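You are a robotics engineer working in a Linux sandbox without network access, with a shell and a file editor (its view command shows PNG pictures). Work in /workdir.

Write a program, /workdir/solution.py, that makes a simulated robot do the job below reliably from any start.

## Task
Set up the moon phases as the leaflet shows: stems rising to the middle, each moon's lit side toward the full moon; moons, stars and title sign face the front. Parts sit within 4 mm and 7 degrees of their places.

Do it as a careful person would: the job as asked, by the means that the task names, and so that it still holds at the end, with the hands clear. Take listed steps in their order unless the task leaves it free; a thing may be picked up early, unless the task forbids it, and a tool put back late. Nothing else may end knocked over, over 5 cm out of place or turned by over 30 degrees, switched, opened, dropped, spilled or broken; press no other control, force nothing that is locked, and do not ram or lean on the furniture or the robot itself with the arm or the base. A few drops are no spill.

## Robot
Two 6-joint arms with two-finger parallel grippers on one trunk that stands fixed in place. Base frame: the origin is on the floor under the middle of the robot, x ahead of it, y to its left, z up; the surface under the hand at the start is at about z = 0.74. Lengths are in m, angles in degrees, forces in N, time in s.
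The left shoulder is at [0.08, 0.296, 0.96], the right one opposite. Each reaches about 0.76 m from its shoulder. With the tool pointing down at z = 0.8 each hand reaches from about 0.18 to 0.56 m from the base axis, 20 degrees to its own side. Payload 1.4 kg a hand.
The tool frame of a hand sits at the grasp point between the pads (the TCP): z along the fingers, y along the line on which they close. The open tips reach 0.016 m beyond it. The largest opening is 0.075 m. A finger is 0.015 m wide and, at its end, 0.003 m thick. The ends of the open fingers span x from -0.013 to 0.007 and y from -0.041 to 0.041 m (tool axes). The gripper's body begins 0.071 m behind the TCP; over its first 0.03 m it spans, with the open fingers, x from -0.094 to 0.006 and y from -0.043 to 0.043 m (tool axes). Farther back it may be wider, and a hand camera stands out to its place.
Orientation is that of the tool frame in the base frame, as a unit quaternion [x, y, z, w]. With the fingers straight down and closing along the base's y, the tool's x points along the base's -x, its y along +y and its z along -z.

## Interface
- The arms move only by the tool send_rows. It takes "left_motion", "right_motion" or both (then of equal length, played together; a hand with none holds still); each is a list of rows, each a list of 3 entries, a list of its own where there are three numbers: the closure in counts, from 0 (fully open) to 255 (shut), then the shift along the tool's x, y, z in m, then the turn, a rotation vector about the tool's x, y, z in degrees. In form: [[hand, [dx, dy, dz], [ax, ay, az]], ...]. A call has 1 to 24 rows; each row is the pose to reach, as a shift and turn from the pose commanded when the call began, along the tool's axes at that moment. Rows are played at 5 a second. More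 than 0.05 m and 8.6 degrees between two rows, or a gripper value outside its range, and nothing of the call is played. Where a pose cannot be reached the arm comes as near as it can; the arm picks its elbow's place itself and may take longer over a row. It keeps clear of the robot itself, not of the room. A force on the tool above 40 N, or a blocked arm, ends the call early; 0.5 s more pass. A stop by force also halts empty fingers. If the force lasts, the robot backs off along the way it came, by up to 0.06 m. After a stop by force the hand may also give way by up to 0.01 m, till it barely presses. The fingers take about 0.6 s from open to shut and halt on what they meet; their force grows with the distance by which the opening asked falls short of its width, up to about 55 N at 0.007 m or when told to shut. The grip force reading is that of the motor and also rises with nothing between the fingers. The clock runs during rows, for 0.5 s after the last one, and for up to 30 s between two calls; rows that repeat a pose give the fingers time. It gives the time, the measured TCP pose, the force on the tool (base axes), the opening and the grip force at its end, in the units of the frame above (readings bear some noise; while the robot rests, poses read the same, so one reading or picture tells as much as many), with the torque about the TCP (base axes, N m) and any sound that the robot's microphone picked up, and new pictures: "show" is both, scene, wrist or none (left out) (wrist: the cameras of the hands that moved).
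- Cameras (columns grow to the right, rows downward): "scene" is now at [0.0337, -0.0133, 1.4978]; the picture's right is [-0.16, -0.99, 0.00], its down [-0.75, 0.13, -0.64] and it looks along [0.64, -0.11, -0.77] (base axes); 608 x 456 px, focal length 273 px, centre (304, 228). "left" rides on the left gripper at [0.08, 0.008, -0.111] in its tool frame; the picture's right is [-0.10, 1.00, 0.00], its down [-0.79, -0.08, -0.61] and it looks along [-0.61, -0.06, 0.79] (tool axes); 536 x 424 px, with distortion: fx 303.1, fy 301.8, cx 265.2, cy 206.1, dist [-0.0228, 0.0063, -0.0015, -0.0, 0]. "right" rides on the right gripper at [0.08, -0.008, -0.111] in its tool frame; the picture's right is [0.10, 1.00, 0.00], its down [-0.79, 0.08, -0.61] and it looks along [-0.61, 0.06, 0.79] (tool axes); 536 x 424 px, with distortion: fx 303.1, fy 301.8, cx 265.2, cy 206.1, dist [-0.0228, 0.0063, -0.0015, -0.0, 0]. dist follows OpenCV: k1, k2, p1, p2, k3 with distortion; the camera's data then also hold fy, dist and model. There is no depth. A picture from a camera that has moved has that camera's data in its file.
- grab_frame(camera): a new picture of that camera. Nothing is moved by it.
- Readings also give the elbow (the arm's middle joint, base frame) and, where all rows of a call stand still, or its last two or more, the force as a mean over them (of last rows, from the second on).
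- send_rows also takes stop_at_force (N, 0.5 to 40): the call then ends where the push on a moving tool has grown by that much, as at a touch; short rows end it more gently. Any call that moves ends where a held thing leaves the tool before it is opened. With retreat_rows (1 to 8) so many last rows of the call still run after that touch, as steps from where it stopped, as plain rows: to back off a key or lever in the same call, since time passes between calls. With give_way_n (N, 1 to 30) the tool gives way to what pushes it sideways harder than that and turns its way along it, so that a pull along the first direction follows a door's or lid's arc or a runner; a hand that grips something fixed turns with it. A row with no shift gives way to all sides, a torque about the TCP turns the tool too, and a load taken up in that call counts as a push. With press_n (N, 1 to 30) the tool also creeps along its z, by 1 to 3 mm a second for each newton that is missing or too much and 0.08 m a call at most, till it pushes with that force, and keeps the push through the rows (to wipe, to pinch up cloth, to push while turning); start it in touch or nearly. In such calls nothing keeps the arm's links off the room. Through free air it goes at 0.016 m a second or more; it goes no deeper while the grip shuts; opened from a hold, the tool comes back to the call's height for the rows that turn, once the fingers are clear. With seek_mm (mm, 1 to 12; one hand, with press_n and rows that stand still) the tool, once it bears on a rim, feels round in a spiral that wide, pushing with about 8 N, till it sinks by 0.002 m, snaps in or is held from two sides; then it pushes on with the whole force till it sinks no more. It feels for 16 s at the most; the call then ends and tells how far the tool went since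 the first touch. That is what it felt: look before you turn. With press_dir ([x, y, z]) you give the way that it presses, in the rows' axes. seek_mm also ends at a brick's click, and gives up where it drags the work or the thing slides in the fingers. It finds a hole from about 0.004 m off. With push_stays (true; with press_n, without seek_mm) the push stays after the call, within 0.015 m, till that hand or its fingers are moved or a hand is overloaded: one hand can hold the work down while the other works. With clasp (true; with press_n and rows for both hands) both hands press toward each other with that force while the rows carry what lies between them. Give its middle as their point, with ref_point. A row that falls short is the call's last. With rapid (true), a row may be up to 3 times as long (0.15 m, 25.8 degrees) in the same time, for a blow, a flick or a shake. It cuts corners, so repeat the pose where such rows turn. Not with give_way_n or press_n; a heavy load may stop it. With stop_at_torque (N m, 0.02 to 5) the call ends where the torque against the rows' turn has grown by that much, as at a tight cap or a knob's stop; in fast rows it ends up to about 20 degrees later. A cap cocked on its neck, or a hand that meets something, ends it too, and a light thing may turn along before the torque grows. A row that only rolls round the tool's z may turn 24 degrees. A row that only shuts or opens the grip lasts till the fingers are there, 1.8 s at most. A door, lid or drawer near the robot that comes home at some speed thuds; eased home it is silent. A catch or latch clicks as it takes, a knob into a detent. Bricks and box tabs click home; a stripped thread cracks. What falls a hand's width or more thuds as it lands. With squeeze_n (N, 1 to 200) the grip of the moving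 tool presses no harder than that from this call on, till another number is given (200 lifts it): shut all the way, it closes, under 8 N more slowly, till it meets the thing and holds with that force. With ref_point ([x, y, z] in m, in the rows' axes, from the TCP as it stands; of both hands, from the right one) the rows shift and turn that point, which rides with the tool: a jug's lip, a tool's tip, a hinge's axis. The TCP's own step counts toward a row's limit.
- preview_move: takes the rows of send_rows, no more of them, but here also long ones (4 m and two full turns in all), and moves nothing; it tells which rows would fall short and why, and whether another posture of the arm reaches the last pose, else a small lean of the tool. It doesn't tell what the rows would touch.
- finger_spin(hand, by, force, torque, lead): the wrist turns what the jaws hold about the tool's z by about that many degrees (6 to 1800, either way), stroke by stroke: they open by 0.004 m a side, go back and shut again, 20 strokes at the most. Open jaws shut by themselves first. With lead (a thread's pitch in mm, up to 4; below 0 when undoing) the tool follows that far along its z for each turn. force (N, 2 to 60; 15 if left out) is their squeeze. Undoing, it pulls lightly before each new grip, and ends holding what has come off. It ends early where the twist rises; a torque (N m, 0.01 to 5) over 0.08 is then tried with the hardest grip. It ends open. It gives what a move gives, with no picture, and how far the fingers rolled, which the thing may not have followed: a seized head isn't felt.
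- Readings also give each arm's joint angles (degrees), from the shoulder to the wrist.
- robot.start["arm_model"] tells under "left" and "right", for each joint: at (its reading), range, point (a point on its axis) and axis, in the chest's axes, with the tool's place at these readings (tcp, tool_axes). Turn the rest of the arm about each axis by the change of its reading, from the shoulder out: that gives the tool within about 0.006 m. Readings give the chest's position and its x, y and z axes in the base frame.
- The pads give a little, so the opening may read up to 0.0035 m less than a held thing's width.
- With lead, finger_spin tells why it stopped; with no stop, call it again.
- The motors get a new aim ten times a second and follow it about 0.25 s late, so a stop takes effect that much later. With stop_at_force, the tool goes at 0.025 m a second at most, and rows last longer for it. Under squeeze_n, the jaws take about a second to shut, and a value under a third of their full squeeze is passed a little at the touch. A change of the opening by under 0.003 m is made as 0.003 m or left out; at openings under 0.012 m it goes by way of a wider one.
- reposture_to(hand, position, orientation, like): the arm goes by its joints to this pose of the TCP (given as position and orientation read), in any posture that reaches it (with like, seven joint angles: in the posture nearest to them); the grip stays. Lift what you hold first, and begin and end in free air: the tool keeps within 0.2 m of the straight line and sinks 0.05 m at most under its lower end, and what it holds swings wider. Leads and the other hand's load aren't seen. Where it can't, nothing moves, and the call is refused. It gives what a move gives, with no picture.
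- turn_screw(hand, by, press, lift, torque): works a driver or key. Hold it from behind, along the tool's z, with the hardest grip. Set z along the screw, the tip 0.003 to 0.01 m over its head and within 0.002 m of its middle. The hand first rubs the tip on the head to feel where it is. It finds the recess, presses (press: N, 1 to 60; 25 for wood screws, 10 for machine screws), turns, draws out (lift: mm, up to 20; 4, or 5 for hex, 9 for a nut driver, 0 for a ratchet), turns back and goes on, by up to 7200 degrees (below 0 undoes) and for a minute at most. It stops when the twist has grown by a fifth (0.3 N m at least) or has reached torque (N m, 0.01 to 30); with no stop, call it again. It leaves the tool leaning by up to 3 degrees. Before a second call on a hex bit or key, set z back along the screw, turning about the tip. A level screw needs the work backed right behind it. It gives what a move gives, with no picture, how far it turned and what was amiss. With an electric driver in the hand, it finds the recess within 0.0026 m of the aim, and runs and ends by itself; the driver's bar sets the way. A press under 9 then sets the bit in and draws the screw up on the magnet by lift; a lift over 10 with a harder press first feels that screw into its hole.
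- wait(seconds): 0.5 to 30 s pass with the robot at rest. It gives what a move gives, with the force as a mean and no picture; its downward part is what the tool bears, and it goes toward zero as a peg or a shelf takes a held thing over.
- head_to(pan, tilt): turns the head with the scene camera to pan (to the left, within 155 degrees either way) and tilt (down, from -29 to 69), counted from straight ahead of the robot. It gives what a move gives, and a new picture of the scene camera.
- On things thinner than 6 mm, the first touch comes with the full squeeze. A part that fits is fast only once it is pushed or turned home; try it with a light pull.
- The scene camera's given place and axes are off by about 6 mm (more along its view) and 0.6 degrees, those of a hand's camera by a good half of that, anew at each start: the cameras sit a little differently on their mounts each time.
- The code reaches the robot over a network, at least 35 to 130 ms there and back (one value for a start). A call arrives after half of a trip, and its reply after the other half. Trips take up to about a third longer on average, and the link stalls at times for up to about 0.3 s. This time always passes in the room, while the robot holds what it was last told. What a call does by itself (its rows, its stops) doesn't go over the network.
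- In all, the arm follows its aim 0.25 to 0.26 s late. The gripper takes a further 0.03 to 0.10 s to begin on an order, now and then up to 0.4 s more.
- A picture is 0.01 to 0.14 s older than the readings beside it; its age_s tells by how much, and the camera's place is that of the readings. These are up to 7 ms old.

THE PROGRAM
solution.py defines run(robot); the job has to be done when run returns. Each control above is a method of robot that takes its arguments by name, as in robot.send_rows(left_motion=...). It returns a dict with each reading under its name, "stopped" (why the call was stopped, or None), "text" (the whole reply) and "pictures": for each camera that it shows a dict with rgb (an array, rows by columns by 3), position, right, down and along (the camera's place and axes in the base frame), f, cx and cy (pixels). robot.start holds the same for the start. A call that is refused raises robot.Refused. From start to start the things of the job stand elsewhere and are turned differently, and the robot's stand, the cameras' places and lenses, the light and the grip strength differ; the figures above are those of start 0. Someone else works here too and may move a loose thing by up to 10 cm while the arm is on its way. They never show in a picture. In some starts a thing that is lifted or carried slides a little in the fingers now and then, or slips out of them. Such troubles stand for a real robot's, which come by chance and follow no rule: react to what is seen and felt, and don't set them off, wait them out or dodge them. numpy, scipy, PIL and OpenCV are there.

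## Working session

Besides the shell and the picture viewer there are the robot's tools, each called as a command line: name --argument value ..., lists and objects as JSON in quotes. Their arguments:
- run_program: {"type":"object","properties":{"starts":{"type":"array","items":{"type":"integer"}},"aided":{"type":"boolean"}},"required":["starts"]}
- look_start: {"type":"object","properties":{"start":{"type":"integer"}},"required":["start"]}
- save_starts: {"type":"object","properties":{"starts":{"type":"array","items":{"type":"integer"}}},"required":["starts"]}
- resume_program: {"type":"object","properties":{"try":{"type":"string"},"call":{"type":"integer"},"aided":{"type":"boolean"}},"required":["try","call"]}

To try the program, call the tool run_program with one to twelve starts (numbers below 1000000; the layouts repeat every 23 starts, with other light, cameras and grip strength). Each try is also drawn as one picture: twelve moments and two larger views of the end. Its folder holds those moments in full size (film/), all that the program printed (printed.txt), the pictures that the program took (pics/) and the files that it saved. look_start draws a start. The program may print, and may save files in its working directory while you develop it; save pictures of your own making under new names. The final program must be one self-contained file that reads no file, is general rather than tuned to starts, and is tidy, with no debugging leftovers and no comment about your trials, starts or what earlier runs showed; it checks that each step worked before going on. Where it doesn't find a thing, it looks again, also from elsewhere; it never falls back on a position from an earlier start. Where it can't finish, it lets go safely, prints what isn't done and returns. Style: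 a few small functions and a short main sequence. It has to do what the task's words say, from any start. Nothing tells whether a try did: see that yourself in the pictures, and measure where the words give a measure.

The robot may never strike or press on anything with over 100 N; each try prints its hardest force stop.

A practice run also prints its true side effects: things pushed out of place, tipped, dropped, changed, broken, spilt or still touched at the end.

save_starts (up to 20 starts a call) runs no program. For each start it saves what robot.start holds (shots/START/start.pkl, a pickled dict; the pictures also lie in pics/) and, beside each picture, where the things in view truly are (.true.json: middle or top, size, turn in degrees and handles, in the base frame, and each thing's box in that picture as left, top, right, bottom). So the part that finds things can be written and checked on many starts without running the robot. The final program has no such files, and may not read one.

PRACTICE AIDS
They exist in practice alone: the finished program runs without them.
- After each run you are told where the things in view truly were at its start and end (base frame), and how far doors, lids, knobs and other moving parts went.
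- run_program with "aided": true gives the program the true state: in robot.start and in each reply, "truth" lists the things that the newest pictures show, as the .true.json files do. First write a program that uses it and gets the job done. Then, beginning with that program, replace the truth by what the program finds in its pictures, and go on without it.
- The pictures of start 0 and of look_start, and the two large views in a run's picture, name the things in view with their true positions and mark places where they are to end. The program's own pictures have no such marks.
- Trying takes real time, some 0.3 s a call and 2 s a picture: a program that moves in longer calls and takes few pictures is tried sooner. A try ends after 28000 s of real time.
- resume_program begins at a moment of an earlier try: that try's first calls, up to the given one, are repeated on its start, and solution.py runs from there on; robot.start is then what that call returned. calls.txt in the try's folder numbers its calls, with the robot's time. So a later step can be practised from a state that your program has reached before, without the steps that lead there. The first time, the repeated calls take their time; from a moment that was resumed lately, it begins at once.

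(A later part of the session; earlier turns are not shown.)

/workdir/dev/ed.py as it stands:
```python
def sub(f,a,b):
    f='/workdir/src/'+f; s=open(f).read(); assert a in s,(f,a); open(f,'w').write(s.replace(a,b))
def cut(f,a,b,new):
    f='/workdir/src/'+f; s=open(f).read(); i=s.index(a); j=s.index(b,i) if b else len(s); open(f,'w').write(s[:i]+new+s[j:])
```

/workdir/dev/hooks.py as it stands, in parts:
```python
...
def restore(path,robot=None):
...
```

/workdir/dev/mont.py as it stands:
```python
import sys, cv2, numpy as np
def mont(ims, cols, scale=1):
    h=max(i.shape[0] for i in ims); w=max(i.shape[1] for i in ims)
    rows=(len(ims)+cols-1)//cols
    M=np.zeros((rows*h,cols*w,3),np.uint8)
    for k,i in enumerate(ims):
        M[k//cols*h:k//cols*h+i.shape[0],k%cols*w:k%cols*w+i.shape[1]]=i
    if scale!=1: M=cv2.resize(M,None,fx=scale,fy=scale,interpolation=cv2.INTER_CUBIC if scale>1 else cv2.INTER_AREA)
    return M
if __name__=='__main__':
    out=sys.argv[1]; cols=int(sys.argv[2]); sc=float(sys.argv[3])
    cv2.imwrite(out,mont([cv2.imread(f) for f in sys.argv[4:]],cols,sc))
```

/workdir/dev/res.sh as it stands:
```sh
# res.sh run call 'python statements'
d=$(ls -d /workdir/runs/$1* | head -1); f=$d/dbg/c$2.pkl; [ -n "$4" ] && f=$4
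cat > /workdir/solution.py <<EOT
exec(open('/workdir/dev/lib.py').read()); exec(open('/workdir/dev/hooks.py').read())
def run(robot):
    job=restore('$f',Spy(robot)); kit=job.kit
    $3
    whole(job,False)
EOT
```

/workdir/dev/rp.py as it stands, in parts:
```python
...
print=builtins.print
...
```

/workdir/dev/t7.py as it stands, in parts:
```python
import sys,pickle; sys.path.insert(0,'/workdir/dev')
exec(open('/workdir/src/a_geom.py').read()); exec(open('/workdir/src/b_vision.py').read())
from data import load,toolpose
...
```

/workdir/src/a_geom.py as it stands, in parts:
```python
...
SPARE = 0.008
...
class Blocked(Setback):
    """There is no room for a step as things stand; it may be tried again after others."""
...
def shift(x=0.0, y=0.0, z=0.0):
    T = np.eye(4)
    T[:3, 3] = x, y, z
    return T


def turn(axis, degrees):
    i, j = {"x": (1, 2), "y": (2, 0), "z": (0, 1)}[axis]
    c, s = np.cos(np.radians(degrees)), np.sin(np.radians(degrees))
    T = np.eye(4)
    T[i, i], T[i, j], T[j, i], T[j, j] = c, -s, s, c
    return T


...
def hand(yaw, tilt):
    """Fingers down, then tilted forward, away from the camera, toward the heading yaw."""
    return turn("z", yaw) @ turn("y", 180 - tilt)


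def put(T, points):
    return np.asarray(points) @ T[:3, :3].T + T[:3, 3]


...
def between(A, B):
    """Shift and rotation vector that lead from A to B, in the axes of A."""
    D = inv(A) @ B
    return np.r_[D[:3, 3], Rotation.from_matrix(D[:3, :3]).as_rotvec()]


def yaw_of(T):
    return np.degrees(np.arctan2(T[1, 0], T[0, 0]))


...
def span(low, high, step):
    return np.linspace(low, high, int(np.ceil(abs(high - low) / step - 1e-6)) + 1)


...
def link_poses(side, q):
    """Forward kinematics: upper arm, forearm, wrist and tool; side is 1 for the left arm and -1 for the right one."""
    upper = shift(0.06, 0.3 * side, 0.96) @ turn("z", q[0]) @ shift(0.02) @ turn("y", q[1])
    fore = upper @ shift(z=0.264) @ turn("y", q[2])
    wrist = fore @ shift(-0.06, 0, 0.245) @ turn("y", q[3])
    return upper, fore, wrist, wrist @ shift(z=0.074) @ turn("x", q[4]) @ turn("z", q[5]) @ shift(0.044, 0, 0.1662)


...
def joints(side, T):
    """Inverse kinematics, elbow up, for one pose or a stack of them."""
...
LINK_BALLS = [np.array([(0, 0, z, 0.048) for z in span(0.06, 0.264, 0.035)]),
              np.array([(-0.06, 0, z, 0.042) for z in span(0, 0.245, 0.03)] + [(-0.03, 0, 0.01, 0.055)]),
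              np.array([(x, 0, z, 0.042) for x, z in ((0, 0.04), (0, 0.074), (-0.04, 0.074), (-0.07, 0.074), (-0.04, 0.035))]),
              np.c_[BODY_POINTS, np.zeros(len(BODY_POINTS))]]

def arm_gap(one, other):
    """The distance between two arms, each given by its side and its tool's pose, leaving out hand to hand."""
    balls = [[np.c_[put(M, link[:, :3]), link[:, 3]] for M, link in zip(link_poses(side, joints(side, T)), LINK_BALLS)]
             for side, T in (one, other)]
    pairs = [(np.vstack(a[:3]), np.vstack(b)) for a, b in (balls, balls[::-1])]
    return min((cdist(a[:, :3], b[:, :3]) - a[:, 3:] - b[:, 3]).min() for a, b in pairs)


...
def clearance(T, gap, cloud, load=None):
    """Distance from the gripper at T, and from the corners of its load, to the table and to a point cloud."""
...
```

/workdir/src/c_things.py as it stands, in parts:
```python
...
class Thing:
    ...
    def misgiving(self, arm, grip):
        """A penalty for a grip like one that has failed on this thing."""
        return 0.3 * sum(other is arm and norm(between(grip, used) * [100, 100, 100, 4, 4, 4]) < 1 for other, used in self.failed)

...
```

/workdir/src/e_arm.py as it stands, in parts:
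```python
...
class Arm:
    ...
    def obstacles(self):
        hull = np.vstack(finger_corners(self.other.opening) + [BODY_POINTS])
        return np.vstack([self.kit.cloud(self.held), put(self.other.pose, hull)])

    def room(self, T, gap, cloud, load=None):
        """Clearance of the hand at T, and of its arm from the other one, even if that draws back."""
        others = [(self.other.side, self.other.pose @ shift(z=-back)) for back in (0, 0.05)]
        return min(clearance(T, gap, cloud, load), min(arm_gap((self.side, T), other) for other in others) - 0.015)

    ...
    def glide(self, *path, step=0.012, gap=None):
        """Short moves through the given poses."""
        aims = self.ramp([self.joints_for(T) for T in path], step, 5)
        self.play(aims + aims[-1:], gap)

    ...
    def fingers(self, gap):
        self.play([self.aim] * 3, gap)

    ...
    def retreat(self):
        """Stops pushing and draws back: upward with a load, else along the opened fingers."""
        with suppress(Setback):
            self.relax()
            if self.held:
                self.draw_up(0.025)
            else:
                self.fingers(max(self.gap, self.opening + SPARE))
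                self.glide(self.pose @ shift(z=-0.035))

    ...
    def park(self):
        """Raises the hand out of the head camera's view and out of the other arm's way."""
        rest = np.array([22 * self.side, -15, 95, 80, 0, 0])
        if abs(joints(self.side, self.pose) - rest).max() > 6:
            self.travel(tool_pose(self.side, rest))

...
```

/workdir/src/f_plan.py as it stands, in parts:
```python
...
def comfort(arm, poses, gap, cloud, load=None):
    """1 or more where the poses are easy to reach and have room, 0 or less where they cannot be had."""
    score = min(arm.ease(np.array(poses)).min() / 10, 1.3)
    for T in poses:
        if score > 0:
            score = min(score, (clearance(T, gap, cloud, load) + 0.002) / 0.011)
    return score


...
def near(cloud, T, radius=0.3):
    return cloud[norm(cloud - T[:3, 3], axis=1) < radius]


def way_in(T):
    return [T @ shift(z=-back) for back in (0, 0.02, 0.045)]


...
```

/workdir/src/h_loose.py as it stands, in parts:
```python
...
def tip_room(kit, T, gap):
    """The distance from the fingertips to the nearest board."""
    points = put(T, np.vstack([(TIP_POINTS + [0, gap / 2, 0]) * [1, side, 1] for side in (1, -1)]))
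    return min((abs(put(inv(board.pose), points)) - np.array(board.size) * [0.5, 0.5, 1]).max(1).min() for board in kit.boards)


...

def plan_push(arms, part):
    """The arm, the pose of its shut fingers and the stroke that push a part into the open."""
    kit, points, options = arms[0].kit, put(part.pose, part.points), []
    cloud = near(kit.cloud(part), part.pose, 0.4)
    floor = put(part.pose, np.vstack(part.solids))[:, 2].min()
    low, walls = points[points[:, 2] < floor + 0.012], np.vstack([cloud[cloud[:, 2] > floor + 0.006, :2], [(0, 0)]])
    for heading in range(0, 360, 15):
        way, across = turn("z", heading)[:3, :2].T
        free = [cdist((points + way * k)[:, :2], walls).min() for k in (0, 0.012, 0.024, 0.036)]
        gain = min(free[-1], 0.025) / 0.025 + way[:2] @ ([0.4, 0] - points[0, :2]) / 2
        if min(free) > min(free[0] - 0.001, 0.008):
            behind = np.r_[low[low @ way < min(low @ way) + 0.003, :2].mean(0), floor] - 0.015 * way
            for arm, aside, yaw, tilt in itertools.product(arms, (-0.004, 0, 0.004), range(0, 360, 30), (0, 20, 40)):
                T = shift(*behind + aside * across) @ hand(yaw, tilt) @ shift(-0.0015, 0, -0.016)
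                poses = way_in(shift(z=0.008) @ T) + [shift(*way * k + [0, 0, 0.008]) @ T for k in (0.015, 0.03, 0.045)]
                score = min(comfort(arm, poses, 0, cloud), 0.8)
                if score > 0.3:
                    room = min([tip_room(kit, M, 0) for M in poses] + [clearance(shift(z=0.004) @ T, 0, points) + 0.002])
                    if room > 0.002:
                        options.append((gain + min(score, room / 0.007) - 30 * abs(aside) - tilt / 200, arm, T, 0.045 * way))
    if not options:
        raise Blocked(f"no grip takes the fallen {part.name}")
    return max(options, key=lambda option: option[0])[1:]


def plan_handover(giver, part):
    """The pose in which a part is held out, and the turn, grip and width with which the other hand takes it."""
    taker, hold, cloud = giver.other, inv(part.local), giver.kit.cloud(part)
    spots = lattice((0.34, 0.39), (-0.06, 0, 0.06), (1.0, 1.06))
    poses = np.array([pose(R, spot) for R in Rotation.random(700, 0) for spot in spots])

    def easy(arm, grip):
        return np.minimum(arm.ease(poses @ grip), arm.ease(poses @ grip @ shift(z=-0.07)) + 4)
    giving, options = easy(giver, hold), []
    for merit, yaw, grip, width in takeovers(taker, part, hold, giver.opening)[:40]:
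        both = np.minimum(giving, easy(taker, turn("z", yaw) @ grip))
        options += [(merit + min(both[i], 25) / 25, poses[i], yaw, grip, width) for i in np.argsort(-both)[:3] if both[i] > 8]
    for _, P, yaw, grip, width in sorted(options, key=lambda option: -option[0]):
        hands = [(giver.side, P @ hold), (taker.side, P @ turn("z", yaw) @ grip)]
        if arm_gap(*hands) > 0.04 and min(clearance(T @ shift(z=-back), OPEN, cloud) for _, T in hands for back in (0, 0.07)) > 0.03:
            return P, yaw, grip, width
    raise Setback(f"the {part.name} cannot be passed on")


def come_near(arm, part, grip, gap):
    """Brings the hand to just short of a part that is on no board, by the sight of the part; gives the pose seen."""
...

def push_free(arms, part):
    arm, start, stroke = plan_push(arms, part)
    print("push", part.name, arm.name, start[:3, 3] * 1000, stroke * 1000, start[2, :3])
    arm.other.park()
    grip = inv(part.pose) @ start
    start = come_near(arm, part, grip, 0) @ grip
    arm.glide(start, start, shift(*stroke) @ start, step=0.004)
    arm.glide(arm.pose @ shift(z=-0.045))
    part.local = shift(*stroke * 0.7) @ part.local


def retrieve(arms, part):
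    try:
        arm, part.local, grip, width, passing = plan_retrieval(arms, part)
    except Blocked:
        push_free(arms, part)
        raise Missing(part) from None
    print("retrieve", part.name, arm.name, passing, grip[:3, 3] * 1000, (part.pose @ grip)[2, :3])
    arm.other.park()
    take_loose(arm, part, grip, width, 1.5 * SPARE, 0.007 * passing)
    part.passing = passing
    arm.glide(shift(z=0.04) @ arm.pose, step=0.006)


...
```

```bash
cd /workdir && cat dev/hooks.py dev/dry.py dev/lib.py dev/build.py dev/rp.py dev/ed.py
```

```text
import os,time,copy
os.makedirs('dbg',exist_ok=True)
G=dict(n=0,im=None,shot=None,job=None)
def _log(self,tag,v):
    v=np.array(v); print(f'  [{G["n"]}]',self.name[0],tag,np.round(np.r_[v[:3]*1000,np.degrees(v[3:])],1))
Arm.log=_log
def _gs(self): return {k:v for k,v in self.__dict__.items() if k!='robot' and (k!='first_sight' or G.get('full'))}
Thing.__getstate__=lambda s:{k:v for k,v in s.__dict__.items() if 'grips' not in k and k not in('tried','failed')}
Arm.__getstate__=_gs; Job.__getstate__=_gs
def dump(name):
    import types
    mod=types.ModuleType('moonlib'); sys.modules['moonlib']=mod
    for c in (Arm,Job,Kit,Board,Thing,Stem,Star,Moon,Sign,Shot): c.__module__='moonlib'; setattr(mod,c.__name__,c)
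    G['full']=name and not name[0].isdigit()
    if name: pickle.dump(G['job'],open(f'dbg/{name}.pkl','wb'))
_picture=Arm.look
def picture(self):
    s=_picture(self); G['n']+=1; G['job'].last=(self.name,G['calls'],{k:v for k,v in s.__dict__.items() if k not in('rgb','free','likely')}); dump(f'{G["n"]:03d}')
    while len(G['ims'])>2: _write(G['ims'].pop(0))
    G['ims'].append(dict(n=G['n'],rgb=s.rgb,im=canvas(s,2)[:640].copy(),txt=[f'{G["n"]}{self.name[0]} call {G["calls"]}'],last=None)); return s
Arm.look=picture
COL=[(0,255,0),(0,0,255),(255,0,255),(255,255,0),(0,255,255)]
def _write(e):
    _commit(e); im=cv2.rotate(e['im'],cv2.ROTATE_180)
    for k,t in enumerate(e['txt']): cv2.putText(im,t,(3+(k>0)*170+70*k,22),0,0.7,COL[(k-1)%5],2)
    cv2.imwrite(f'dbg/{e["n"]:03d}.jpg',im,[1,88])
def _commit(e):
    if e['last']:
        key,s,T,E,q=e['last']; draw(e['im'],s,T,E,2,COL[(len(e['txt'])-1)%5]); e['txt'].append('%.2f'%q); e['last']=None
def flush():
    while G['ims']: _write(G['ims'].pop(0))
G['ims']=[]
_fit=fit
def fit(views,model,T,spread,*a,**k):
    r=_fit(views,model,T,spread,*a,**k)
    for s in views:
        for e in G['ims']:
            if e['rgb'] is s.rgb:
                if e['last'] and e['last'][0] is not model: _commit(e)
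                if e['last'] is None or r[1]>e['last'][4]:
                    E=model(s.eye(r[0])); ok=sample(s.free,s.pixels(r[0],E[:,:3])[:,None])[:,0]>0
                    e['last']=(model,copy.copy(s),r[0],E[ok],r[1])
    return r
_locate=Arm.locate
def locate(self,board,*a,**k):
    p=self.pose
    try: return _locate(self,board,*a,**k)
    finally:
        d=between(p,self.pose); print(f'  [{G["n"]}]',self.name[0],board.name,'q %.2f'%self.quality,np.round(np.r_[(self.pose-p)[:3,3]*1000,np.degrees(d[3:])],1))
Arm.locate=locate
class Spy:
    def __init__(s,r): s.r=r; s.start=r.start; s.Refused=r.Refused; G['calls']=0; G['truth']={}
    def __getattr__(s,n):
        def f(**k):
            o=getattr(s.r,n)(**k); G['calls']+=1; G['o']=o
            if n=='grab_frame' and o.get('truth'): G['truth'][k['camera']+'0']=G['truth'].get(k['camera'],[]); G['truth'][k['camera']]=o['truth']
            if n=='send_rows':
                t=[l for l in o['text'].split('\n') if not l.startswith(('clock','left_','right_','chest','head pan')) and 'joints allow' not in l and not l.startswith('stops so far')]
                if t: print('TEXT',G['calls'],' | '.join(t)[:400])
            return o
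        return f
def restore(path,robot=None):
    dump(None); job=pickle.load(open(path,'rb')); old=job.kit; kit=job.kit=Kit()
    job.robot=robot
    A,B=old.boards+old.parts,kit.boards+kit.parts
    for a,b in zip(A,B): b.local=a.local; b.on=B[A.index(a.on)] if a.on in A else a.on; b.passing=getattr(a,'passing',False); b.last_seen=getattr(a,'last_seen',None); b.seats=[(B[A.index(x)],l) for x,l in getattr(a,'seats',[])]
    kit.leaflet.__dict__.update(old.leaflet.__dict__)
    for a in job.arms: a.robot=robot; a.kit=kit; a.__dict__.setdefault('usual',a.error.copy()); a.__dict__.setdefault('last_fix',np.zeros(3))
    job.arms[0].other,job.arms[1].other=job.arms[::-1]
    for a in job.arms if robot and 'left_position' in robot.start else []:
        r=a.read; a.note(robot.start)
        if norm((r-a.read)[:3,3])>0.004: a.aim=a.read@inv(r)@a.aim; print('SETBACK resync',a.name)
    G['job']=job; return job
import builtins
SUM=[]; LOG=open('dbg/log.txt','w')
def print(*a,**k):
    builtins.print(*a,**k,file=LOG,flush=True)
    t=' '.join(map(str,a))
    if t.startswith(('SETBACK','LOST','CHECK')): SUM.append(f'[{G["n"]}/{G["calls"]}] '+t[:110])
def check(job):
    seen=[]
    for a in job.arms: seen+=job.robot.grab_frame(camera=a.name).get('truth',[])
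    if not seen: return
    a=job.arms[1]; job.arms[0].park(); spot=put(job.kit.stand.pose,[0.1,-0.02,0.02])
    look_from(a,spot,yaw_of(job.kit.stand.pose)+90,0,0.19); seen+=job.robot.grab_frame(camera=a.name).get('truth',[])
    st=[t for t in seen if t['name']=='slate stand'][0]; S=upright(*st['centre'][:2],TABLE,st['yaw']); out=[]
    for p in job.kit.parts:
        mid={Stem:lambda:p.length/2,Moon:lambda:0.0295,Star:lambda:0.028,Sign:lambda:0.014}[type(p)]()
        key={Stem:'stem',Moon:p.name,Star:'star',Sign:'sign'}[type(p)]; want=put(S@p.place,[0,0,mid])
        c=[t for t in seen if key in t['name'] and 'rack' not in t['name']]
        if not c: out.append(p.name+' unseen'); continue
        t=min(c,key=lambda t:norm(t['centre']-want)); d=norm(t['centre']-want)*1000
        y=wrap(t['yaw']-st['yaw'],360 if p is job.kit.sign else 180) if p.period else 0
        if d>2.5 or abs(y)>3 or t['tilt']>2: out.append(f'{p.name} {d:.1f}mm yaw {y:.0f} tilt {t["tilt"]}')
    print('CHECK',out or 'all fine')
def finish():
    flush(); dump('end'); builtins.print('\n'.join(SUM[-12:]))
_set_part=Job.set_part
def set_part(self,p):
    dump(f'c{G["calls"]}')
    if G.get('only') is not None and self.kit.parts.index(p) not in G['only']: raise StopIteration
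    print('PART',G['calls'],self.kit.parts.index(p),p.name); return _set_part(self,p)
Job.set_part=set_part
def whole(job,fresh=True):
    try:
        if fresh: job.prepare()
        for aside in (0,25,-25):
            job.build(); job.persist(job.inspect,aside)
            if not job.undone(): break
        check(job)
        job.withdraw()
        if job.undone(): print('LOST undone',job.undone())
    except Setback as e: print('LOST',e)
    except StopIteration: pass
    finally: finish()
G['drop']={}
_play=Arm.play
def play(self,aims,gap=None):
    p=self.held; i=p and self.kit.parts.index(p)
    if p and i in G['drop'] and sys._getframe(2).f_code.co_name=='insert' and sys._getframe(1).f_code.co_name=='travel':
        k=max(1,int(G['drop'].pop(i)*len(aims))); _play(self,aims[:k]); p.lose(); _play(self,[self.aim]*5,self.opening+0.006)
        raise Setback(f'dev drop of {p.name} from {(p.last_seen[:3,3]*1000).round()}')
    return _play(self,aims,gap)
Arm.play=play
_find_near=find_near
def find_near(arm,part,*a):
    n=G['n']; _find_near(arm,part,*a); key={Stem:'stem',Moon:part.name,Star:'star',Sign:'sign'}[type(part)]
    for t in G['truth'].get(arm.name,[]):
        if key in t['name'] and 'rack' not in t['name'] and t['tilt']>8: print('      TRUE',t['name'],np.array(t['centre'])*1000,t['tilt'])
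def _why(self,way,width,cloud,load):
    legs=[(i+k,a+(b-a)*k) for i,(a,b) in enumerate(zip(way,way[1:])) for k in span(0,1,0.1)]
    c,t,T=min(((clearance(tool_pose(self.side,q),width,cloud,load),t,tool_pose(self.side,q)) for t,q in legs),key=lambda x:x[0])
    names={'fix':np.vstack(FIXTURES),'hand':put(self.other.pose,np.vstack(finger_corners(self.other.opening)+[BODY_POINTS]))}
    names.update({p.name:put(p.pose,p.points) for p in self.kit.boards+self.kit.parts+[self.kit.leaflet] if p.known and p is not self.held})
    return 'clear %.3f at %.1f arms %.3f'%(c,t,min(arm_gap((self.side,tool_pose(self.side,q)),(self.other.side,self.other.pose)) for t,q in legs))+' '+min(names,key=lambda n:clearance(T,width,names[n],load))+' in '+sys._getframe(2).f_code.co_name
Arm.why=_why

def true_error(kit,p):
    seen=sum([v for k,v in G['truth'].items() if k[-1]!='0' or p.on is kit.stand],[]) if G.get('truth') else []
    st=[t for t in seen if t['name']=='slate stand']
    key={Stem:'stem',Moon:p.name,Star:'star',Sign:'sign'}[type(p)]
    c=[t for t in seen if key in t['name'] and 'rack' not in t['name']]
    if not st or not c: return ''
    S=upright(*st[0]['centre'][:2],TABLE,st[0]['yaw'])
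    mid={Stem:lambda:p.length/2,Moon:lambda:0.0295,Star:lambda:0.028,Sign:lambda:0.014}[type(p)]()
    mine=put(inv(kit.stand.pose)@p.pose,[0,0,mid]); t=min(c,key=lambda t:norm(put(inv(S),t['centre'])-mine))
    return f"TRUE {p.name} {((put(inv(S),t['centre'])-mine)*1000).round(1)} tilt {t['tilt']} vs {lean_of(p.pose):.1f}"
_measure_held=measure_held
def measure_held(arm,*a,**k):
    r=_measure_held(arm,*a,**k); t=true_error(arm.kit,arm.held)
    if t: print('     ',t)
    return r

def adopt(robot):
    r=Spy(robot); o=r.wait(seconds=0.5); o['pictures']={n:r.grab_frame(camera=n)['pictures'][n] for n in ('left','right')}; r.start=o
    job=G['job']=Job(r)
    for p in job.kit.parts: p.on,p.local=job.kit.stand,p.place; p.seats=[(job.kit.stand,p.place)]
    job.survey(); job.calibrate(); job.first_sight=job.survey(); dump(f'c{G["calls"]}'); return job
exec(open('/workdir/dev/lib.py').read()); exec(open('/workdir/dev/hooks.py').read())
import types,json,time
OUT=[]
def print(*a,**k):
    t=' '.join(map(str,a))
    if VERB or t.startswith(('SETBACK','LOST','!')) or t.startswith('   tight') and min(float(t.split()[5]),float(t.split()[9])-0.015)<0.008 and a[2]<-0.006: OUT.append(t[:160])
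VERB=os.environ.get('V'); Job.set_part=_set_part
Arm.log=lambda *a:None
def play(self,aims,gap=None,**o):
    self.gap=self.gap if gap is None else min(gap,OPEN)
    self.opening=self.gap if self.gap>0 else G['width']
    for T in aims:
        if norm(between(T,tool_pose(self.side,joints(self.side,T))))>1e-3 or self.ease(T)<-1 and joints(self.side,T)[2]>29 or joints(self.side,T)[2]<20: raise Setback(f'{self.name} out of reach {joints(self.side,T).round()} '+'<'.join(sys._getframe(i).f_code.co_name for i in range(1,5)))
        self.aim=self.read=T
    G['rows']+=len(aims)
Arm.can_play=lambda *a:True; Arm.play=play; Arm.locate=lambda *a,**k:None
measure_standing=lambda *a,**k:None; measure_held=lambda *a,**k:True
_grasp=grasp
def grasp(arm,part,grip,width,*a,**k):
    G['width']=width; G['grasps']+=1; G['part']=part.name; return _grasp(arm,part,grip,width,*a,**k)
def slot_in(arm,sign,yaw,attempt):
    arm.glide(arm.kit.stand.pose@sign.place@turn('x',sign.lean)@inv(sign.local)); return True
_watch=watch
def watch(arm,spot,*a):
    _watch(arm,spot,*a); cam=[(x.pose@x.mount)[:3,3]-spot for x in (arm,arm.other)]
    ang=abs(wrap(np.degrees(np.arctan2(cam[0][1],cam[0][0])-np.arctan2(cam[1][1],cam[1][0])))); ob=arm.obstacles()
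    b,c=blindness(arm,arm.pose,spot,ob),arm.room(arm.pose,OPEN,ob)
    print('!' if not 30<ang<150 or b>0.5 or c<0.015 else ' ','watch',G['part'],arm.name,'angle %.0f dist %.2f blind %.1f clear %.3f ease %.0f'%(ang,norm(cam[0]),b,c,arm.ease(arm.pose)))
_pt,_pw=plan_transfer,plan_twist
def plan_transfer(arms,part):
    r=_pt(arms,part)
    arm,g,w,y=r; k=arm.kit; c=near(k.cloud(part,part.stem),k.stand.pose@part.place); m,y2=place_options(arm,part,g,w,c)
    A,B=part.pose@turn('z',y)@g,k.stand.pose@part.place@turn('z',y2)@turn('x',part.lean)@g; cl=[min(clearance(T,w+SPARE,cc) for T in way_in(P))*1000 for P,cc in ((A,k.cloud(part)),(B,c))]; es=[arm.ease(P) for P in (A,B)]
    print('!' if min(es)<5 or min(cl)<2 else ' ','transfer',part.name,part.place[0,3],arm.name[0],w,'tilt %.0f'%lean_of(g@turn('y',180)),'merit %.2f'%arms[0].merit,'ease',np.round(es),'clear',np.round(cl),'blind %.1f'%blindness(arm,shift(z=part.depth+0.004)@B,put(k.stand.pose@part.place,[0,0,part.depth-0.004]),c),'yaw',y2)
    return r
def plan_twist(arms,part,angle):
    r=_pw(arms,part,angle)
    if arms[0].merit<-0.5: print('! twist',part.name,part.place[0,3],'%.2f'%arms[0].merit)
    return r
def fake(st):
    o=pickle.load(open(f'/workdir/shots/{st}/start.pkl','rb')); j=Job(types.SimpleNamespace(start=o)); k=j.kit; G['job']=j
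    map_table(k,Shot(o['pictures']['scene']))
    f=sorted(glob.glob(f'/workdir/runs/0[12]*_start{st}/dbg/001.pkl'))
    if f and st!=10:
        for g in f[::-1]:
            try: old=restore(g).kit
            except Exception: continue
            if all(p.on is not old.stand for p in old.parts):
                for a,b in zip(old.boards[1:]+[old.leaflet],k.boards[1:]+[k.leaflet]): b.local=a.local; b.points=a.points
                break
    T=json.load(open(f'/workdir/shots/{st}/pics/000_scene.true.json')); T=T if isinstance(T,list) else T['things']
    s=[t for t in T if t['name']=='slate stand'][0]; k.stand.local=upright(*s['centre'][:2],TABLE,s['yaw'])
    ms=[t for t in T if 'moon' in t['name'] and 'rack' not in t['name']]
    for m in k.moons:
        c=[t for t in ms if t['name']==m.name]
        if c: ms.remove(c[0]); m.on,m.local=k.moon_rack,inv(k.moon_rack.pose)@upright(*c[0]['centre'][:2],TABLE+0.014,c[0]['yaw'])
    G['job']=j; j.survey=lambda:[a.park() for a in j.arms]
    return j
if __name__=='__main__':
  for st in map(int,sys.argv[1:]):
    t0=time.time(); OUT.clear(); G.update(rows=0,grasps=0); j=fake(st); k=j.kit
    j.survey(); route,gain=stand_route(k)
    if gain>1.5: k.stand.local=route[-1]
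    for p in k.stems+[k.moons[int(i)] for i in os.environ.get('O','0123456')]+k.stars+[k.sign]:
        if not p.known: continue
        try: j.set_part(p)
        except Setback as e:
            print('SETBACK',p.name,p.place[0,3],e); p.on,p.local=k.stand,p.place
    builtins.print(f'== {st} stand {k.stand.pose[:2,3]} {yaw_of(k.stand.pose):.0f} gain {gain:.1f} grasps {G["grasps"]} rows {G["rows"]} t {time.time()-t0:.0f}',*OUT,sep='\n',flush=True)
import glob,sys,pickle
sys.path.insert(0,'/workdir/dev')
for f in sorted(glob.glob('/workdir/src/*.py')): exec(compile(open(f).read(),f,'exec'))
from mont import mont
np.set_printoptions(suppress=True,precision=2,linewidth=160)
def canvas(s,z=1,g=0.7):
    im=cv2.cvtColor((255*(s.rgb/255.)**g).astype(np.uint8),cv2.COLOR_RGB2BGR); im[s.free==0]=im[s.free==0]*0.7
    return cv2.resize(im,None,fx=z,fy=z,interpolation=cv2.INTER_CUBIC)
def draw(im,s,T,E,z=1,col=(0,255,0)):
    for u in s.pixels(T,E[:,:3]):
        if abs(u).max()<2000: cv2.circle(im,tuple(((u+0.5)*z*16-8).astype(int)),9,col,-1,cv2.LINE_AA,4)
    return im
import glob,re,ast,builtins,sys
src=''.join(open(f).read() for f in sorted(glob.glob('/workdir/src/*.py')))
drop=re.compile(r'^\s*(arm\.log\(|self\.arms\[0\]\.log\(|print\((?!"Gave up|"Not done)|board\.score =|self\.quality =|arms\[0\]\.merit =|if -1 < best\[0\]|chosen = way)')
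out='\n'.join(l for l in src.split('\n') if not drop.match(l))
tree=ast.parse(out); open(sys.argv[1] if len(sys.argv)>1 else '/workdir/solution.py','w').write(out)
loads=[n.id for n in ast.walk(tree) if isinstance(n,ast.Name) and isinstance(n.ctx,ast.Load)]+[n.attr for n in ast.walk(tree) if isinstance(n,ast.Attribute) and isinstance(n.ctx,ast.Load)]
for f in ast.walk(tree):
    if isinstance(f,(ast.FunctionDef,ast.ClassDef)) and f.name not in loads and f.name not in('run','__init__'): print('unused def',f.name)
    if isinstance(f,ast.FunctionDef):
        st={n.id for n in ast.walk(f) if isinstance(n,ast.Name) and isinstance(n.ctx,ast.Store)}|{a.arg for a in f.args.args}
        ld={n.id for n in ast.walk(f) if isinstance(n,ast.Name) and isinstance(n.ctx,ast.Load)}
        if st-ld-{'_','self'}: print('unused in',f.name,st-ld-{'_','self'})
stores={n.id for n in ast.walk(tree) if isinstance(n,ast.Name) and isinstance(n.ctx,ast.Store)}|{n.name for n in ast.walk(tree) if isinstance(n,(ast.FunctionDef,ast.ClassDef,ast.ExceptHandler))}|{n.arg for n in ast.walk(tree) if isinstance(n,ast.arg)}|{(n.asname or n.name) for n in ast.walk(tree) if isinstance(n,ast.alias)}
print('undefined',{n.id for n in ast.walk(tree) if isinstance(n,ast.Name)}-stores-set(dir(builtins)),'unused names',{s for s in stores if s and s not in loads}-{'_','run','__init__'})
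print('unused attrs',{n.attr for n in ast.walk(tree) if isinstance(n,ast.Attribute) and isinstance(n.ctx,ast.Store)}-set(loads))
print(len(out.split('\n')),'lines; longest',max(map(len,out.split('\n'))))
exec(open('/workdir/dev/lib.py').read()); exec(open('/workdir/dev/hooks.py').read())
print=builtins.print
def shot_of(run,job,n):
    name,calls,d=job.last; s=object.__new__(Shot); s.__dict__.update(d)
    rgb=cv2.cvtColor(cv2.imread(files(run)[n-1]),cv2.COLOR_BGR2RGB)
    s.rgb=cv2.GaussianBlur(rgb.astype(np.float32),(0,0),0.7); s.free=np.pad(np.ones(np.array(rgb.shape[:2])-6,np.uint8),3); s.likely=np.ones(s.free.shape,np.float32); return s
def files(run):
    num=lambda f:int(os.path.basename(f).split('_')[0])
    return sorted([f for f in glob.glob(f'/workdir/runs/{run}/pics/*t.png') if num(f)>0],key=num)
def load(run,n): return restore(f'/workdir/runs/{run}/dbg/{n:03d}.pkl')
def pair(run,n):
    """state and both located views for a both_views whose second picture is n"""
    j0=load(run,n-1); s0=shot_of(run,j0,n-1); j=load(run,n); s1=shot_of(run,j,n)
    obs=[a for a in j.arms if a.name==j.last[0]][0]; arm=obs.other
    s0.camera=arm.pose@arm.mount; obs.look=lambda: s1; obs.locate(j.kit.stand)
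    return j,arm,[s0,s1]
def crop(s,T,E,z=6,r=45,cols=((0,0,255),)):
    c=s.pixels(T[0],E[0][:,:3]).mean(0).round().astype(int); im=canvas(s,z,0.7)
    for t,e,col in zip(T,E,cols): draw(im,s,t,e,z,col)
    im=np.pad(im,((r*z,r*z),(r*z,r*z),(0,0))); c=np.clip(c,0,[535,423])
    return cv2.rotate(im[c[1]*z:(c[1]+2*r)*z,c[0]*z:(c[0]+2*r)*z],cv2.ROTATE_180)
def sub(f,a,b):
    f='/workdir/src/'+f; s=open(f).read(); assert a in s,(f,a); open(f,'w').write(s.replace(a,b))
def cut(f,a,b,new):
    f='/workdir/src/'+f; s=open(f).read(); i=s.index(a); j=s.index(b,i) if b else len(s); open(f,'w').write(s[:i]+new+s[j:])
```

```bash
cd /workdir && grep -l "^push " runs/*/dbg/log.txt; grep -c "leant" runs/*/dbg/log.txt | grep -v ":0"; grep -h "leant" runs/0[234]*/dbg/log.txt | cut -c1-220 | head; grep -l "^retrieve " runs/*/dbg/log.txt; cat dev/dv.py; ls runs/054_start19
```

```text
runs/054_start19/dbg/log.txt
runs/030_start14/dbg/log.txt:1
runs/054_start19/dbg/log.txt:33
the right forearm leant on something, up to 4 N
runs/041_start9/dbg/log.txt
runs/043_start9/dbg/log.txt
runs/044_start9/dbg/log.txt
runs/045_start9/dbg/log.txt
runs/054_start19/dbg/log.txt
import cv2,sys,glob
sys.path.insert(0,'/workdir/dev')
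from mont import mont
d=sorted(glob.glob(f'/workdir/runs/{int(sys.argv[1]):03d}_*' if '_' not in sys.argv[1] else f'/workdir/runs/*{sys.argv[1]}'))[0]; cols=int(sys.argv[2]); sc=float(sys.argv[3])
cv2.imwrite('/workdir/v/a.png',mont([cv2.imread(f'{d}/dbg/{int(n):03d}.jpg') for n in sys.argv[4:]],cols,sc))
calls.txt
dbg
film
film.png
pics
printed.txt
solution.py
```

```bash
cd /workdir && grep -B12 -A3 "leant" runs/030_start14/dbg/log.txt | cut -c1-200; grep -v " q 0\.[6-9]" runs/054_start19/dbg/log.txt | head -60 | cut -c1-220
```

```text
left_joint angles: [18.0, 28.8, 0.0, 88.9, 61.3, 90.0, 95.9]
left_elbow: [0.2, 0.255, 1.191]
right_position: [0.2797, 0.0632, 1.0161]
right_orientation: [-0.081, 0.966, -0.002, 0.246]
right_ft_force: [-0.1, -4.5, -2.9]
right_moment: [-0.03, 0.05, 0.04]
right_finger_gap: 0.075
right_finger_force: 0.0
right_joint angles: [63.8, 27.2, 0.0, 62.8, 74.5, 114.2, 50.9]
right_elbow: [0.1219, -0.1739, 1.1951]
right hand out of reach, approached as far as the arm can: row 20 (row 20: the arm would meet the other arm; short by 0.01 m and 1.0 degrees)
right joints allow a turn about the tool's z of: [60.0, 0.0]
the right forearm leant on something, up to 4 N
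chest position: [-0.0, 0.0001, 0.96]
chest axes: [[1.0, 0.0, 0.0], [0.0, 1.0, 0.0], [0.0, 0.0, 1.0]]
head pan, tilt: [-0.1, 60.0]
SETBACK resync right
PART 0 16 title sign
   new spot [ 292.5 -112.5  752. ] 57.71184
   new spot [285.  -47.5 752. ] 48.52032
   new spot [460.  -97.5 752. ] 32.80371
   found title sign 0.7420345028698216 [292.41 -79.59 742.91] 89.17419216593346
   flat 0.735632183908046
   at rest [292.8  -79.46 742.  ] 89.99993117648205
push title sign left [287.17 -15.99 756.  ] [ -0. -45.   0.] [-0.  0. -1.]
   tight way left -0.002 clear 0.002 at 3.0 arms 0.203 full moon in travel
  [8] l loose 0.77 3 [-0.3  1.4  1.8 -0.2  0.9 -1.1]
  [9] l loose 0.96 [-0.  -0.3  0.8  0.   0.1  0.1]
  [10] l loose 0.90 [ 0.2  0.2  0.1  0.  -0.  -0. ]
SETBACK the title sign is not where it was
PART 52 16 title sign
   new spot [ 292.5 -142.5  752. ] 63.939476
   new spot [290.  -82.5 752. ] 50.795315
   new spot [460.  -97.5 752. ] 31.87526
   found title sign 0.729309623763406 [ 294.3  -114.15  740.24] 90.90089562810851
   flat 0.7600184243822855
   at rest [ 293.3  -114.21  741.82] 90.02959378393898
push title sign right [ 276.86 -177.58  755.81] [11.65 43.47  0.  ] [-0.  0. -1.]
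  [18] r loose 0.69 3 [-2.3 -1.2 -0.8  0.2  0.   1.2]
  [19] r loose 0.96 [-0.  -0.1  0.4 -0.   0.1 -0. ]
  [20] r loose 0.88 [-0.5  0.3 -0.1 -0.  -0.   0.1]
TEXT 82 the right forearm leant on something, up to 12 N
TEXT 83 the right forearm leant on something, up to 8 N
SETBACK the title sign is not where it was
PART 96 16 title sign
   new spot [ 292.5 -137.5  752. ] 59.733315
   new spot [287.5 -77.5 752. ] 50.04333
   new spot [ 447.5 -140.   752. ] 26.341637
   found title sign 0.6697498738524402 [ 296.98 -113.    738.11] 85.51258923579041
   flat 0.5610918428061217
   at rest [ 293.74 -115.91  743.59] 94.4874107642096
push title sign left [288.17 -52.44 755.75] [ -0. -45.   0.] [-0.  0. -1.]
  [25] l stand q 0.57 [-7.1 -1.8 -5.9 -1.8  0.3  1. ]
  [28] l loose 0.74 3 [-0.4 -4.   0.6 -1.2  0.8  0.3]
  [29] l loose 0.87 [-0.5 -0.1  1.7  0.   0.2  0. ]
  [30] l loose 0.92 [ 0.1  0.1  1.   0.   0.1 -0. ]
SETBACK the title sign is not where it was
TEXT 134 right hand out of reach, approached as far as the arm can: row 3 (row 3: joint 4 at its end (1 is at the shoulder); short by 0.011 m and 0.0 degrees)
PART 145 16 title sign
   new spot [ 292.5 -147.5  752. ] 64.14814
   new spot [285.  -87.5 752. ] 49.137703
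   new spot [ 447.5 -142.5  752. ] 24.493
   found title sign 0.7936976885554766 [ 296.06 -112.16  736.93] 89.22587393785643
   flat 0.6881368264734032
   at rest [ 291.58 -116.54  744.73] 89.22587393785643
      TRUE title sign [ 298. -112.  742.] 90
push title sign left [264.6  -57.   756.02] [ 22.5  -38.97   0.  ] [-0.  0. -1.]
  [38] l loose 0.74 3 [ 3.5 -6.2  0.1  1.4 -2.1  2.9]
  [39] l loose 0.86 [ 0.2  0.2  1.  -0.   0.2 -0. ]
  [40] l loose 0.76 [-0.5  0.1  0.1  0.   0.2  0. ]
SETBACK the title sign is not where it was
TEXT 186 right hand out of reach, approached as far as the arm can: row 4 (row 4: joint 4 at its end (1 is at the shoulder); short by 0.01 m and 0.0 degrees)
PART 195 16 title sign
   new spot [ 295. -145.  752.] 63.67223
   new spot [297.5 -85.  752. ] 49.85039
   new spot [ 350. -120.  752.] 13.776958
```

```bash
cd /workdir && cp -r src /tmp/src_before_drag && cat > /tmp/e1.py <<'EOF'
exec(open('/workdir/dev/ed.py').read())
sub('a_geom.py','''def arm_gap(one, other):
    """The distance between two arms, each given by its side and its tool's pose, leaving out hand to hand."""
    balls = [[np.c_[put(M, link[:, :3]), link[:, 3]] for M, link in zip(link_poses(side, joints(side, T)), LINK_BALLS)]
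             for side, T in (one, other)]
    pairs''','''def link_balls(side, T):
    """For each link of an arm whose tool is at T, the centres and radii of balls that enclose it."""
    return [np.c_[put(M, link[:, :3]), link[:, 3]] for M, link in zip(link_poses(side, joints(side, T)), LINK_BALLS)]


def arm_gap(one, other):
    """The distance between two arms, each given by its side and its tool's pose, leaving out hand to hand."""
    balls = [link_balls(*one), link_balls(*other)]
    pairs''')
sub('e_arm.py','''    def room(self, T, gap, cloud, load=None):
        """Clearance of the hand at T, and of its arm from the other one, even if that draws back."""
        others = [(self.other.side, self.other.pose @ shift(z=-back)) for back in (0, 0.05)]
        return min(clearance(T, gap, cloud, load), min''','''    def clearance(self, T, gap, cloud, load=None):
        """Clearance of the hand at T, of its wrist and of its forearm."""
        balls = np.vstack(link_balls(self.side, T)[1:3])
        gaps = cdist(cloud[cloud[:, 2] > balls[:, 2].min() - 0.09], balls[:, :3]) - balls[:, 3]
        return min(clearance(T, gap, cloud, load), gaps.min(initial=1) + 0.004)

    def room(self, T, gap, cloud, load=None):
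        """Clearance at T, also from the other arm, even if that draws back."""
        others = [(self.other.side, self.other.pose @ shift(z=-back)) for back in (0, 0.05)]
        return min(self.clearance(T, gap, cloud, load), min''')
sub('f_plan.py','score = min(score, (clearance(T, gap, cloud, load) + 0.002) / 0.011)','score = min(score, (arm.clearance(T, gap, cloud, load) + 0.002) / 0.011)')
sub('e_arm.py','''            else:
                self.fingers(max(self.gap, self.opening + SPARE))''','''            elif clearance(self.pose, self.opening, self.obstacles()) < 0.04:
                self.fingers(max(self.gap, self.opening + SPARE))''')
cut('h_loose.py','def plan_push(','def plan_handover(','''def touches(part):
    """Spots for the fingertips, and the headings in which they then move a part: a stem by its end, others by their top."""
    if not isinstance(part, Stem):
        return [(put(part.pose, [0, 0, part.middle]) + [0, 0, 0.003], range(0, 360, 15))]
    ends = [part.pose @ shift(z=-0.009), part.pose @ shift(z=part.length + 0.009) @ turn("x", 180)]
    return [(T[:3, 3] + [0, 0, -0.004] + aside * np.cross([0, 0, 1], T[:3, 2]), yaw_of(T @ turn("y", -90)) + span(-30, 30, 15))
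            for T in ends for aside in (-0.003, 0, 0.003)]


def plan_drag(arms, part):
    """The arm, the pose of its shut fingers and the stroke that bring a part into the open and toward the robot's middle."""
    kit, points, options = arms[0].kit, put(part.pose, part.points), []
    cloud = near(kit.cloud(part), part.pose, 0.4)
    walls = cloud[cloud[:, 2] > points[:, 2].min() + 0.006, :2]

    def crowding(stroke):
        gaps = np.array([cdist((points + k * stroke)[:, :2], walls).min(1, initial=0.025) for k in (0.33, 0.67, 1)])
        return 2 - (gaps.min(1).mean() + gaps.mean()) / 0.025 + 3 * norm((points.mean(0) + stroke)[:2] - [0.35, 0])
    for spot, headings in touches(part):
        strokes = sorted([0.05 * turn("z", heading)[:3, 0] for heading in headings], key=crowding)[:3]
        gains = [crowding(np.zeros(3)) - crowding(stroke) for stroke in strokes]
        for arm, yaw, tilt, lean in itertools.product(arms, range(0, 360, 30), (0, 20, 40), (0, -15, 15)):
            T = shift(*spot) @ hand(yaw, tilt) @ turn("x", lean) @ shift(-0.0015, 0, -0.016)
            for stroke, gain in zip(strokes, gains):
                poses = way_in(shift(z=0.008) @ T) + [shift(*stroke * k + [0, 0, 0.008]) @ T for k in (0.5, 1)]
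                score = min(comfort(arm, poses, 0, cloud), 1)
                score = min([score] + [tip_room(kit, M, 0) / 0.006 for M in poses if score > 0.3])
                if score > 0.3 and gain > 0.05:
                    merit = 2 * gain + score - (tilt + abs(lean)) / 150 - part.misgiving(arm, inv(part.pose) @ T)
                    options.append((merit, arm, T, stroke))
    if not options:
        raise Blocked(f"no grip takes the fallen {part.name}")
    return max(options, key=lambda option: option[0])[1:]


''')
cut('h_loose.py','def push_free(','def retrieve(','''def drag_free(arms, part):
    arm, start, stroke = plan_drag(arms, part)
    print("drag", part.name, arm.name, start[:3, 3] * 1000, stroke * 1000, start[2, :3])
    arm.other.park()
    grip = inv(part.pose) @ start
    part.tried = [(arm, grip)]
    start = come_near(arm, part, grip, 0) @ grip
    arm.glide(start, shift(z=-0.01) @ start, shift(*stroke - [0, 0, 0.01]) @ start, step=0.004)
    arm.log("dragged", between(start, arm.pose))
    arm.glide(shift(z=0.008) @ arm.pose, shift(z=0.008) @ arm.pose @ shift(z=-0.035))
    part.local = shift(*stroke * 0.7) @ part.local


''')
sub('h_loose.py','push_free(arms, part)','drag_free(arms, part)')
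EOF
python /tmp/e1.py && bash dev/res.sh 048_start19 1347 "kit.block.local=pickle.load(open('/workdir/runs/048_start19/dbg/c1313.pkl','rb')).kit.block.local" && cat > /tmp/t.py <<'EOF'
exec(open('/workdir/dev/rp.py').read())
j=restore('/workdir/runs/054_start19/dbg/c52.pkl'); k=j.kit; s=k.sign
s.local=s.last_seen
t=time.time(); r=plan_drag(j.arms,s); print(r[0].name,r[1],r[2],time.time()-t)
EOF
python /tmp/t.py
```

```text
right [[-0.   -0.97  0.26  0.29]
 [-1.    0.    0.   -0.11]
 [-0.   -0.26 -0.97  0.76]
 [ 0.    0.    0.    1.  ]] [-0.04  0.04  0.  ] 0.6430482864379883
```

resume_program --try "048_start19" --call 1347 --aided true

```text
start 19: the program ran to its end; ended at 3241 s after 1007 calls; force stops 0; side effects: none; picture: runs/056_start19/film.png
truly, at the start (base frame, m): slate stand middle [0.425, -0.031, 0.753], turned 15.0 degrees; shortest stem middle [0.423, -0.393, 0.769], turned 88.0 degrees; crescent moon middle [0.41, 0.212, 0.783], turned -100.0 degrees; short stem middle [0.49, -0.34, 0.78], turned 88.0 degrees; half moon middle [0.543, 0.262, 0.783], turned 78.0 degrees; tall stem middle [0.551, -0.452, 0.791], turned 88.0 degrees; gibbous moon middle [0.362, 0.291, 0.783], turned -100.0 degrees; tallest stem middle [0.553, -0.398, 0.802], turned 88.0 degrees; full moon middle [0.481, 0.271, 0.783], turned -100.0 degrees; tall stem middle [0.486, -0.45, 0.791], turned 88.0 degrees; gibbous moon middle [0.467, 0.193, 0.783], turned 80.0 degrees; short stem middle [0.555, -0.343, 0.78], turned 88.0 degrees; half moon middle [0.349, 0.212, 0.783], turned 80.0 degrees; shortest stem middle [0.425, -0.338, 0.769], turned 88.0 degrees; crescent moon middle [0.423, 0.291, 0.783], turned -100.0 degrees; star pin middle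 [0.421, -0.448, 0.772], turned -92.0 degrees
truly, at the end (base frame, m): slate stand middle [0.348, -0.065, 0.753], turned -90.0 degrees; shortest stem middle [0.359, -0.215, 0.773], turned 106.0 degrees; crescent moon middle [0.359, -0.213, 0.815], turned 89.0 degrees; half moon middle [0.358, -0.163, 0.837], turned 91.0 degrees; tall stem middle [0.358, -0.015, 0.795], turned 171.0 degrees; gibbous moon middle [0.358, -0.115, 0.858], turned 90.0 degrees; tallest stem middle [0.358, -0.065, 0.806], turned 150.0 degrees; full moon middle [0.358, -0.065, 0.88], turned -90.0 degrees; tall stem middle [0.358, -0.115, 0.795], turned 104.0 degrees; gibbous moon middle [0.358, -0.015, 0.858], turned -88.0 degrees; half moon middle [0.357, 0.033, 0.837], turned -89.0 degrees; crescent moon middle [0.357, 0.083, 0.815], turned -89.0 degrees; star pin middle [0.359, -0.26, 0.776], turned -89.0 degrees; star pin middle [0.357, 0.13, 0.776], turned 90.0 degrees; title sign middle [0.326, -0.065, 0.772], turned -90.0 degrees; stem rack middle [0.49, -0.396, 0.749], turned -92.0 degrees
[47/230] SETBACK the title sign is not where it was
[50/256] SETBACK the title sign is not where it was
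[53/282] SETBACK the title sign is not where it was
[58/329] SETBACK the full moon is not where it was
[66/360] SETBACK the full moon is not where it was
[92/444] SETBACK the full moon is not where it was
[106/499] SETBACK the full moon is not where it was
[122/553] SETBACK the full moon is not where it was
[166/670] SETBACK the full moon is not where it was
[234/874] SETBACK the title sign is not where it was
[237/901] SETBACK the title sign is not where it was
[255/1005] CHECK ['half moon 2.0mm yaw 1 tilt 4', 'half moon 2.2mm yaw 1 tilt 3', 'crescent moon 2.2mm yaw -1 tilt 3', 'c
```

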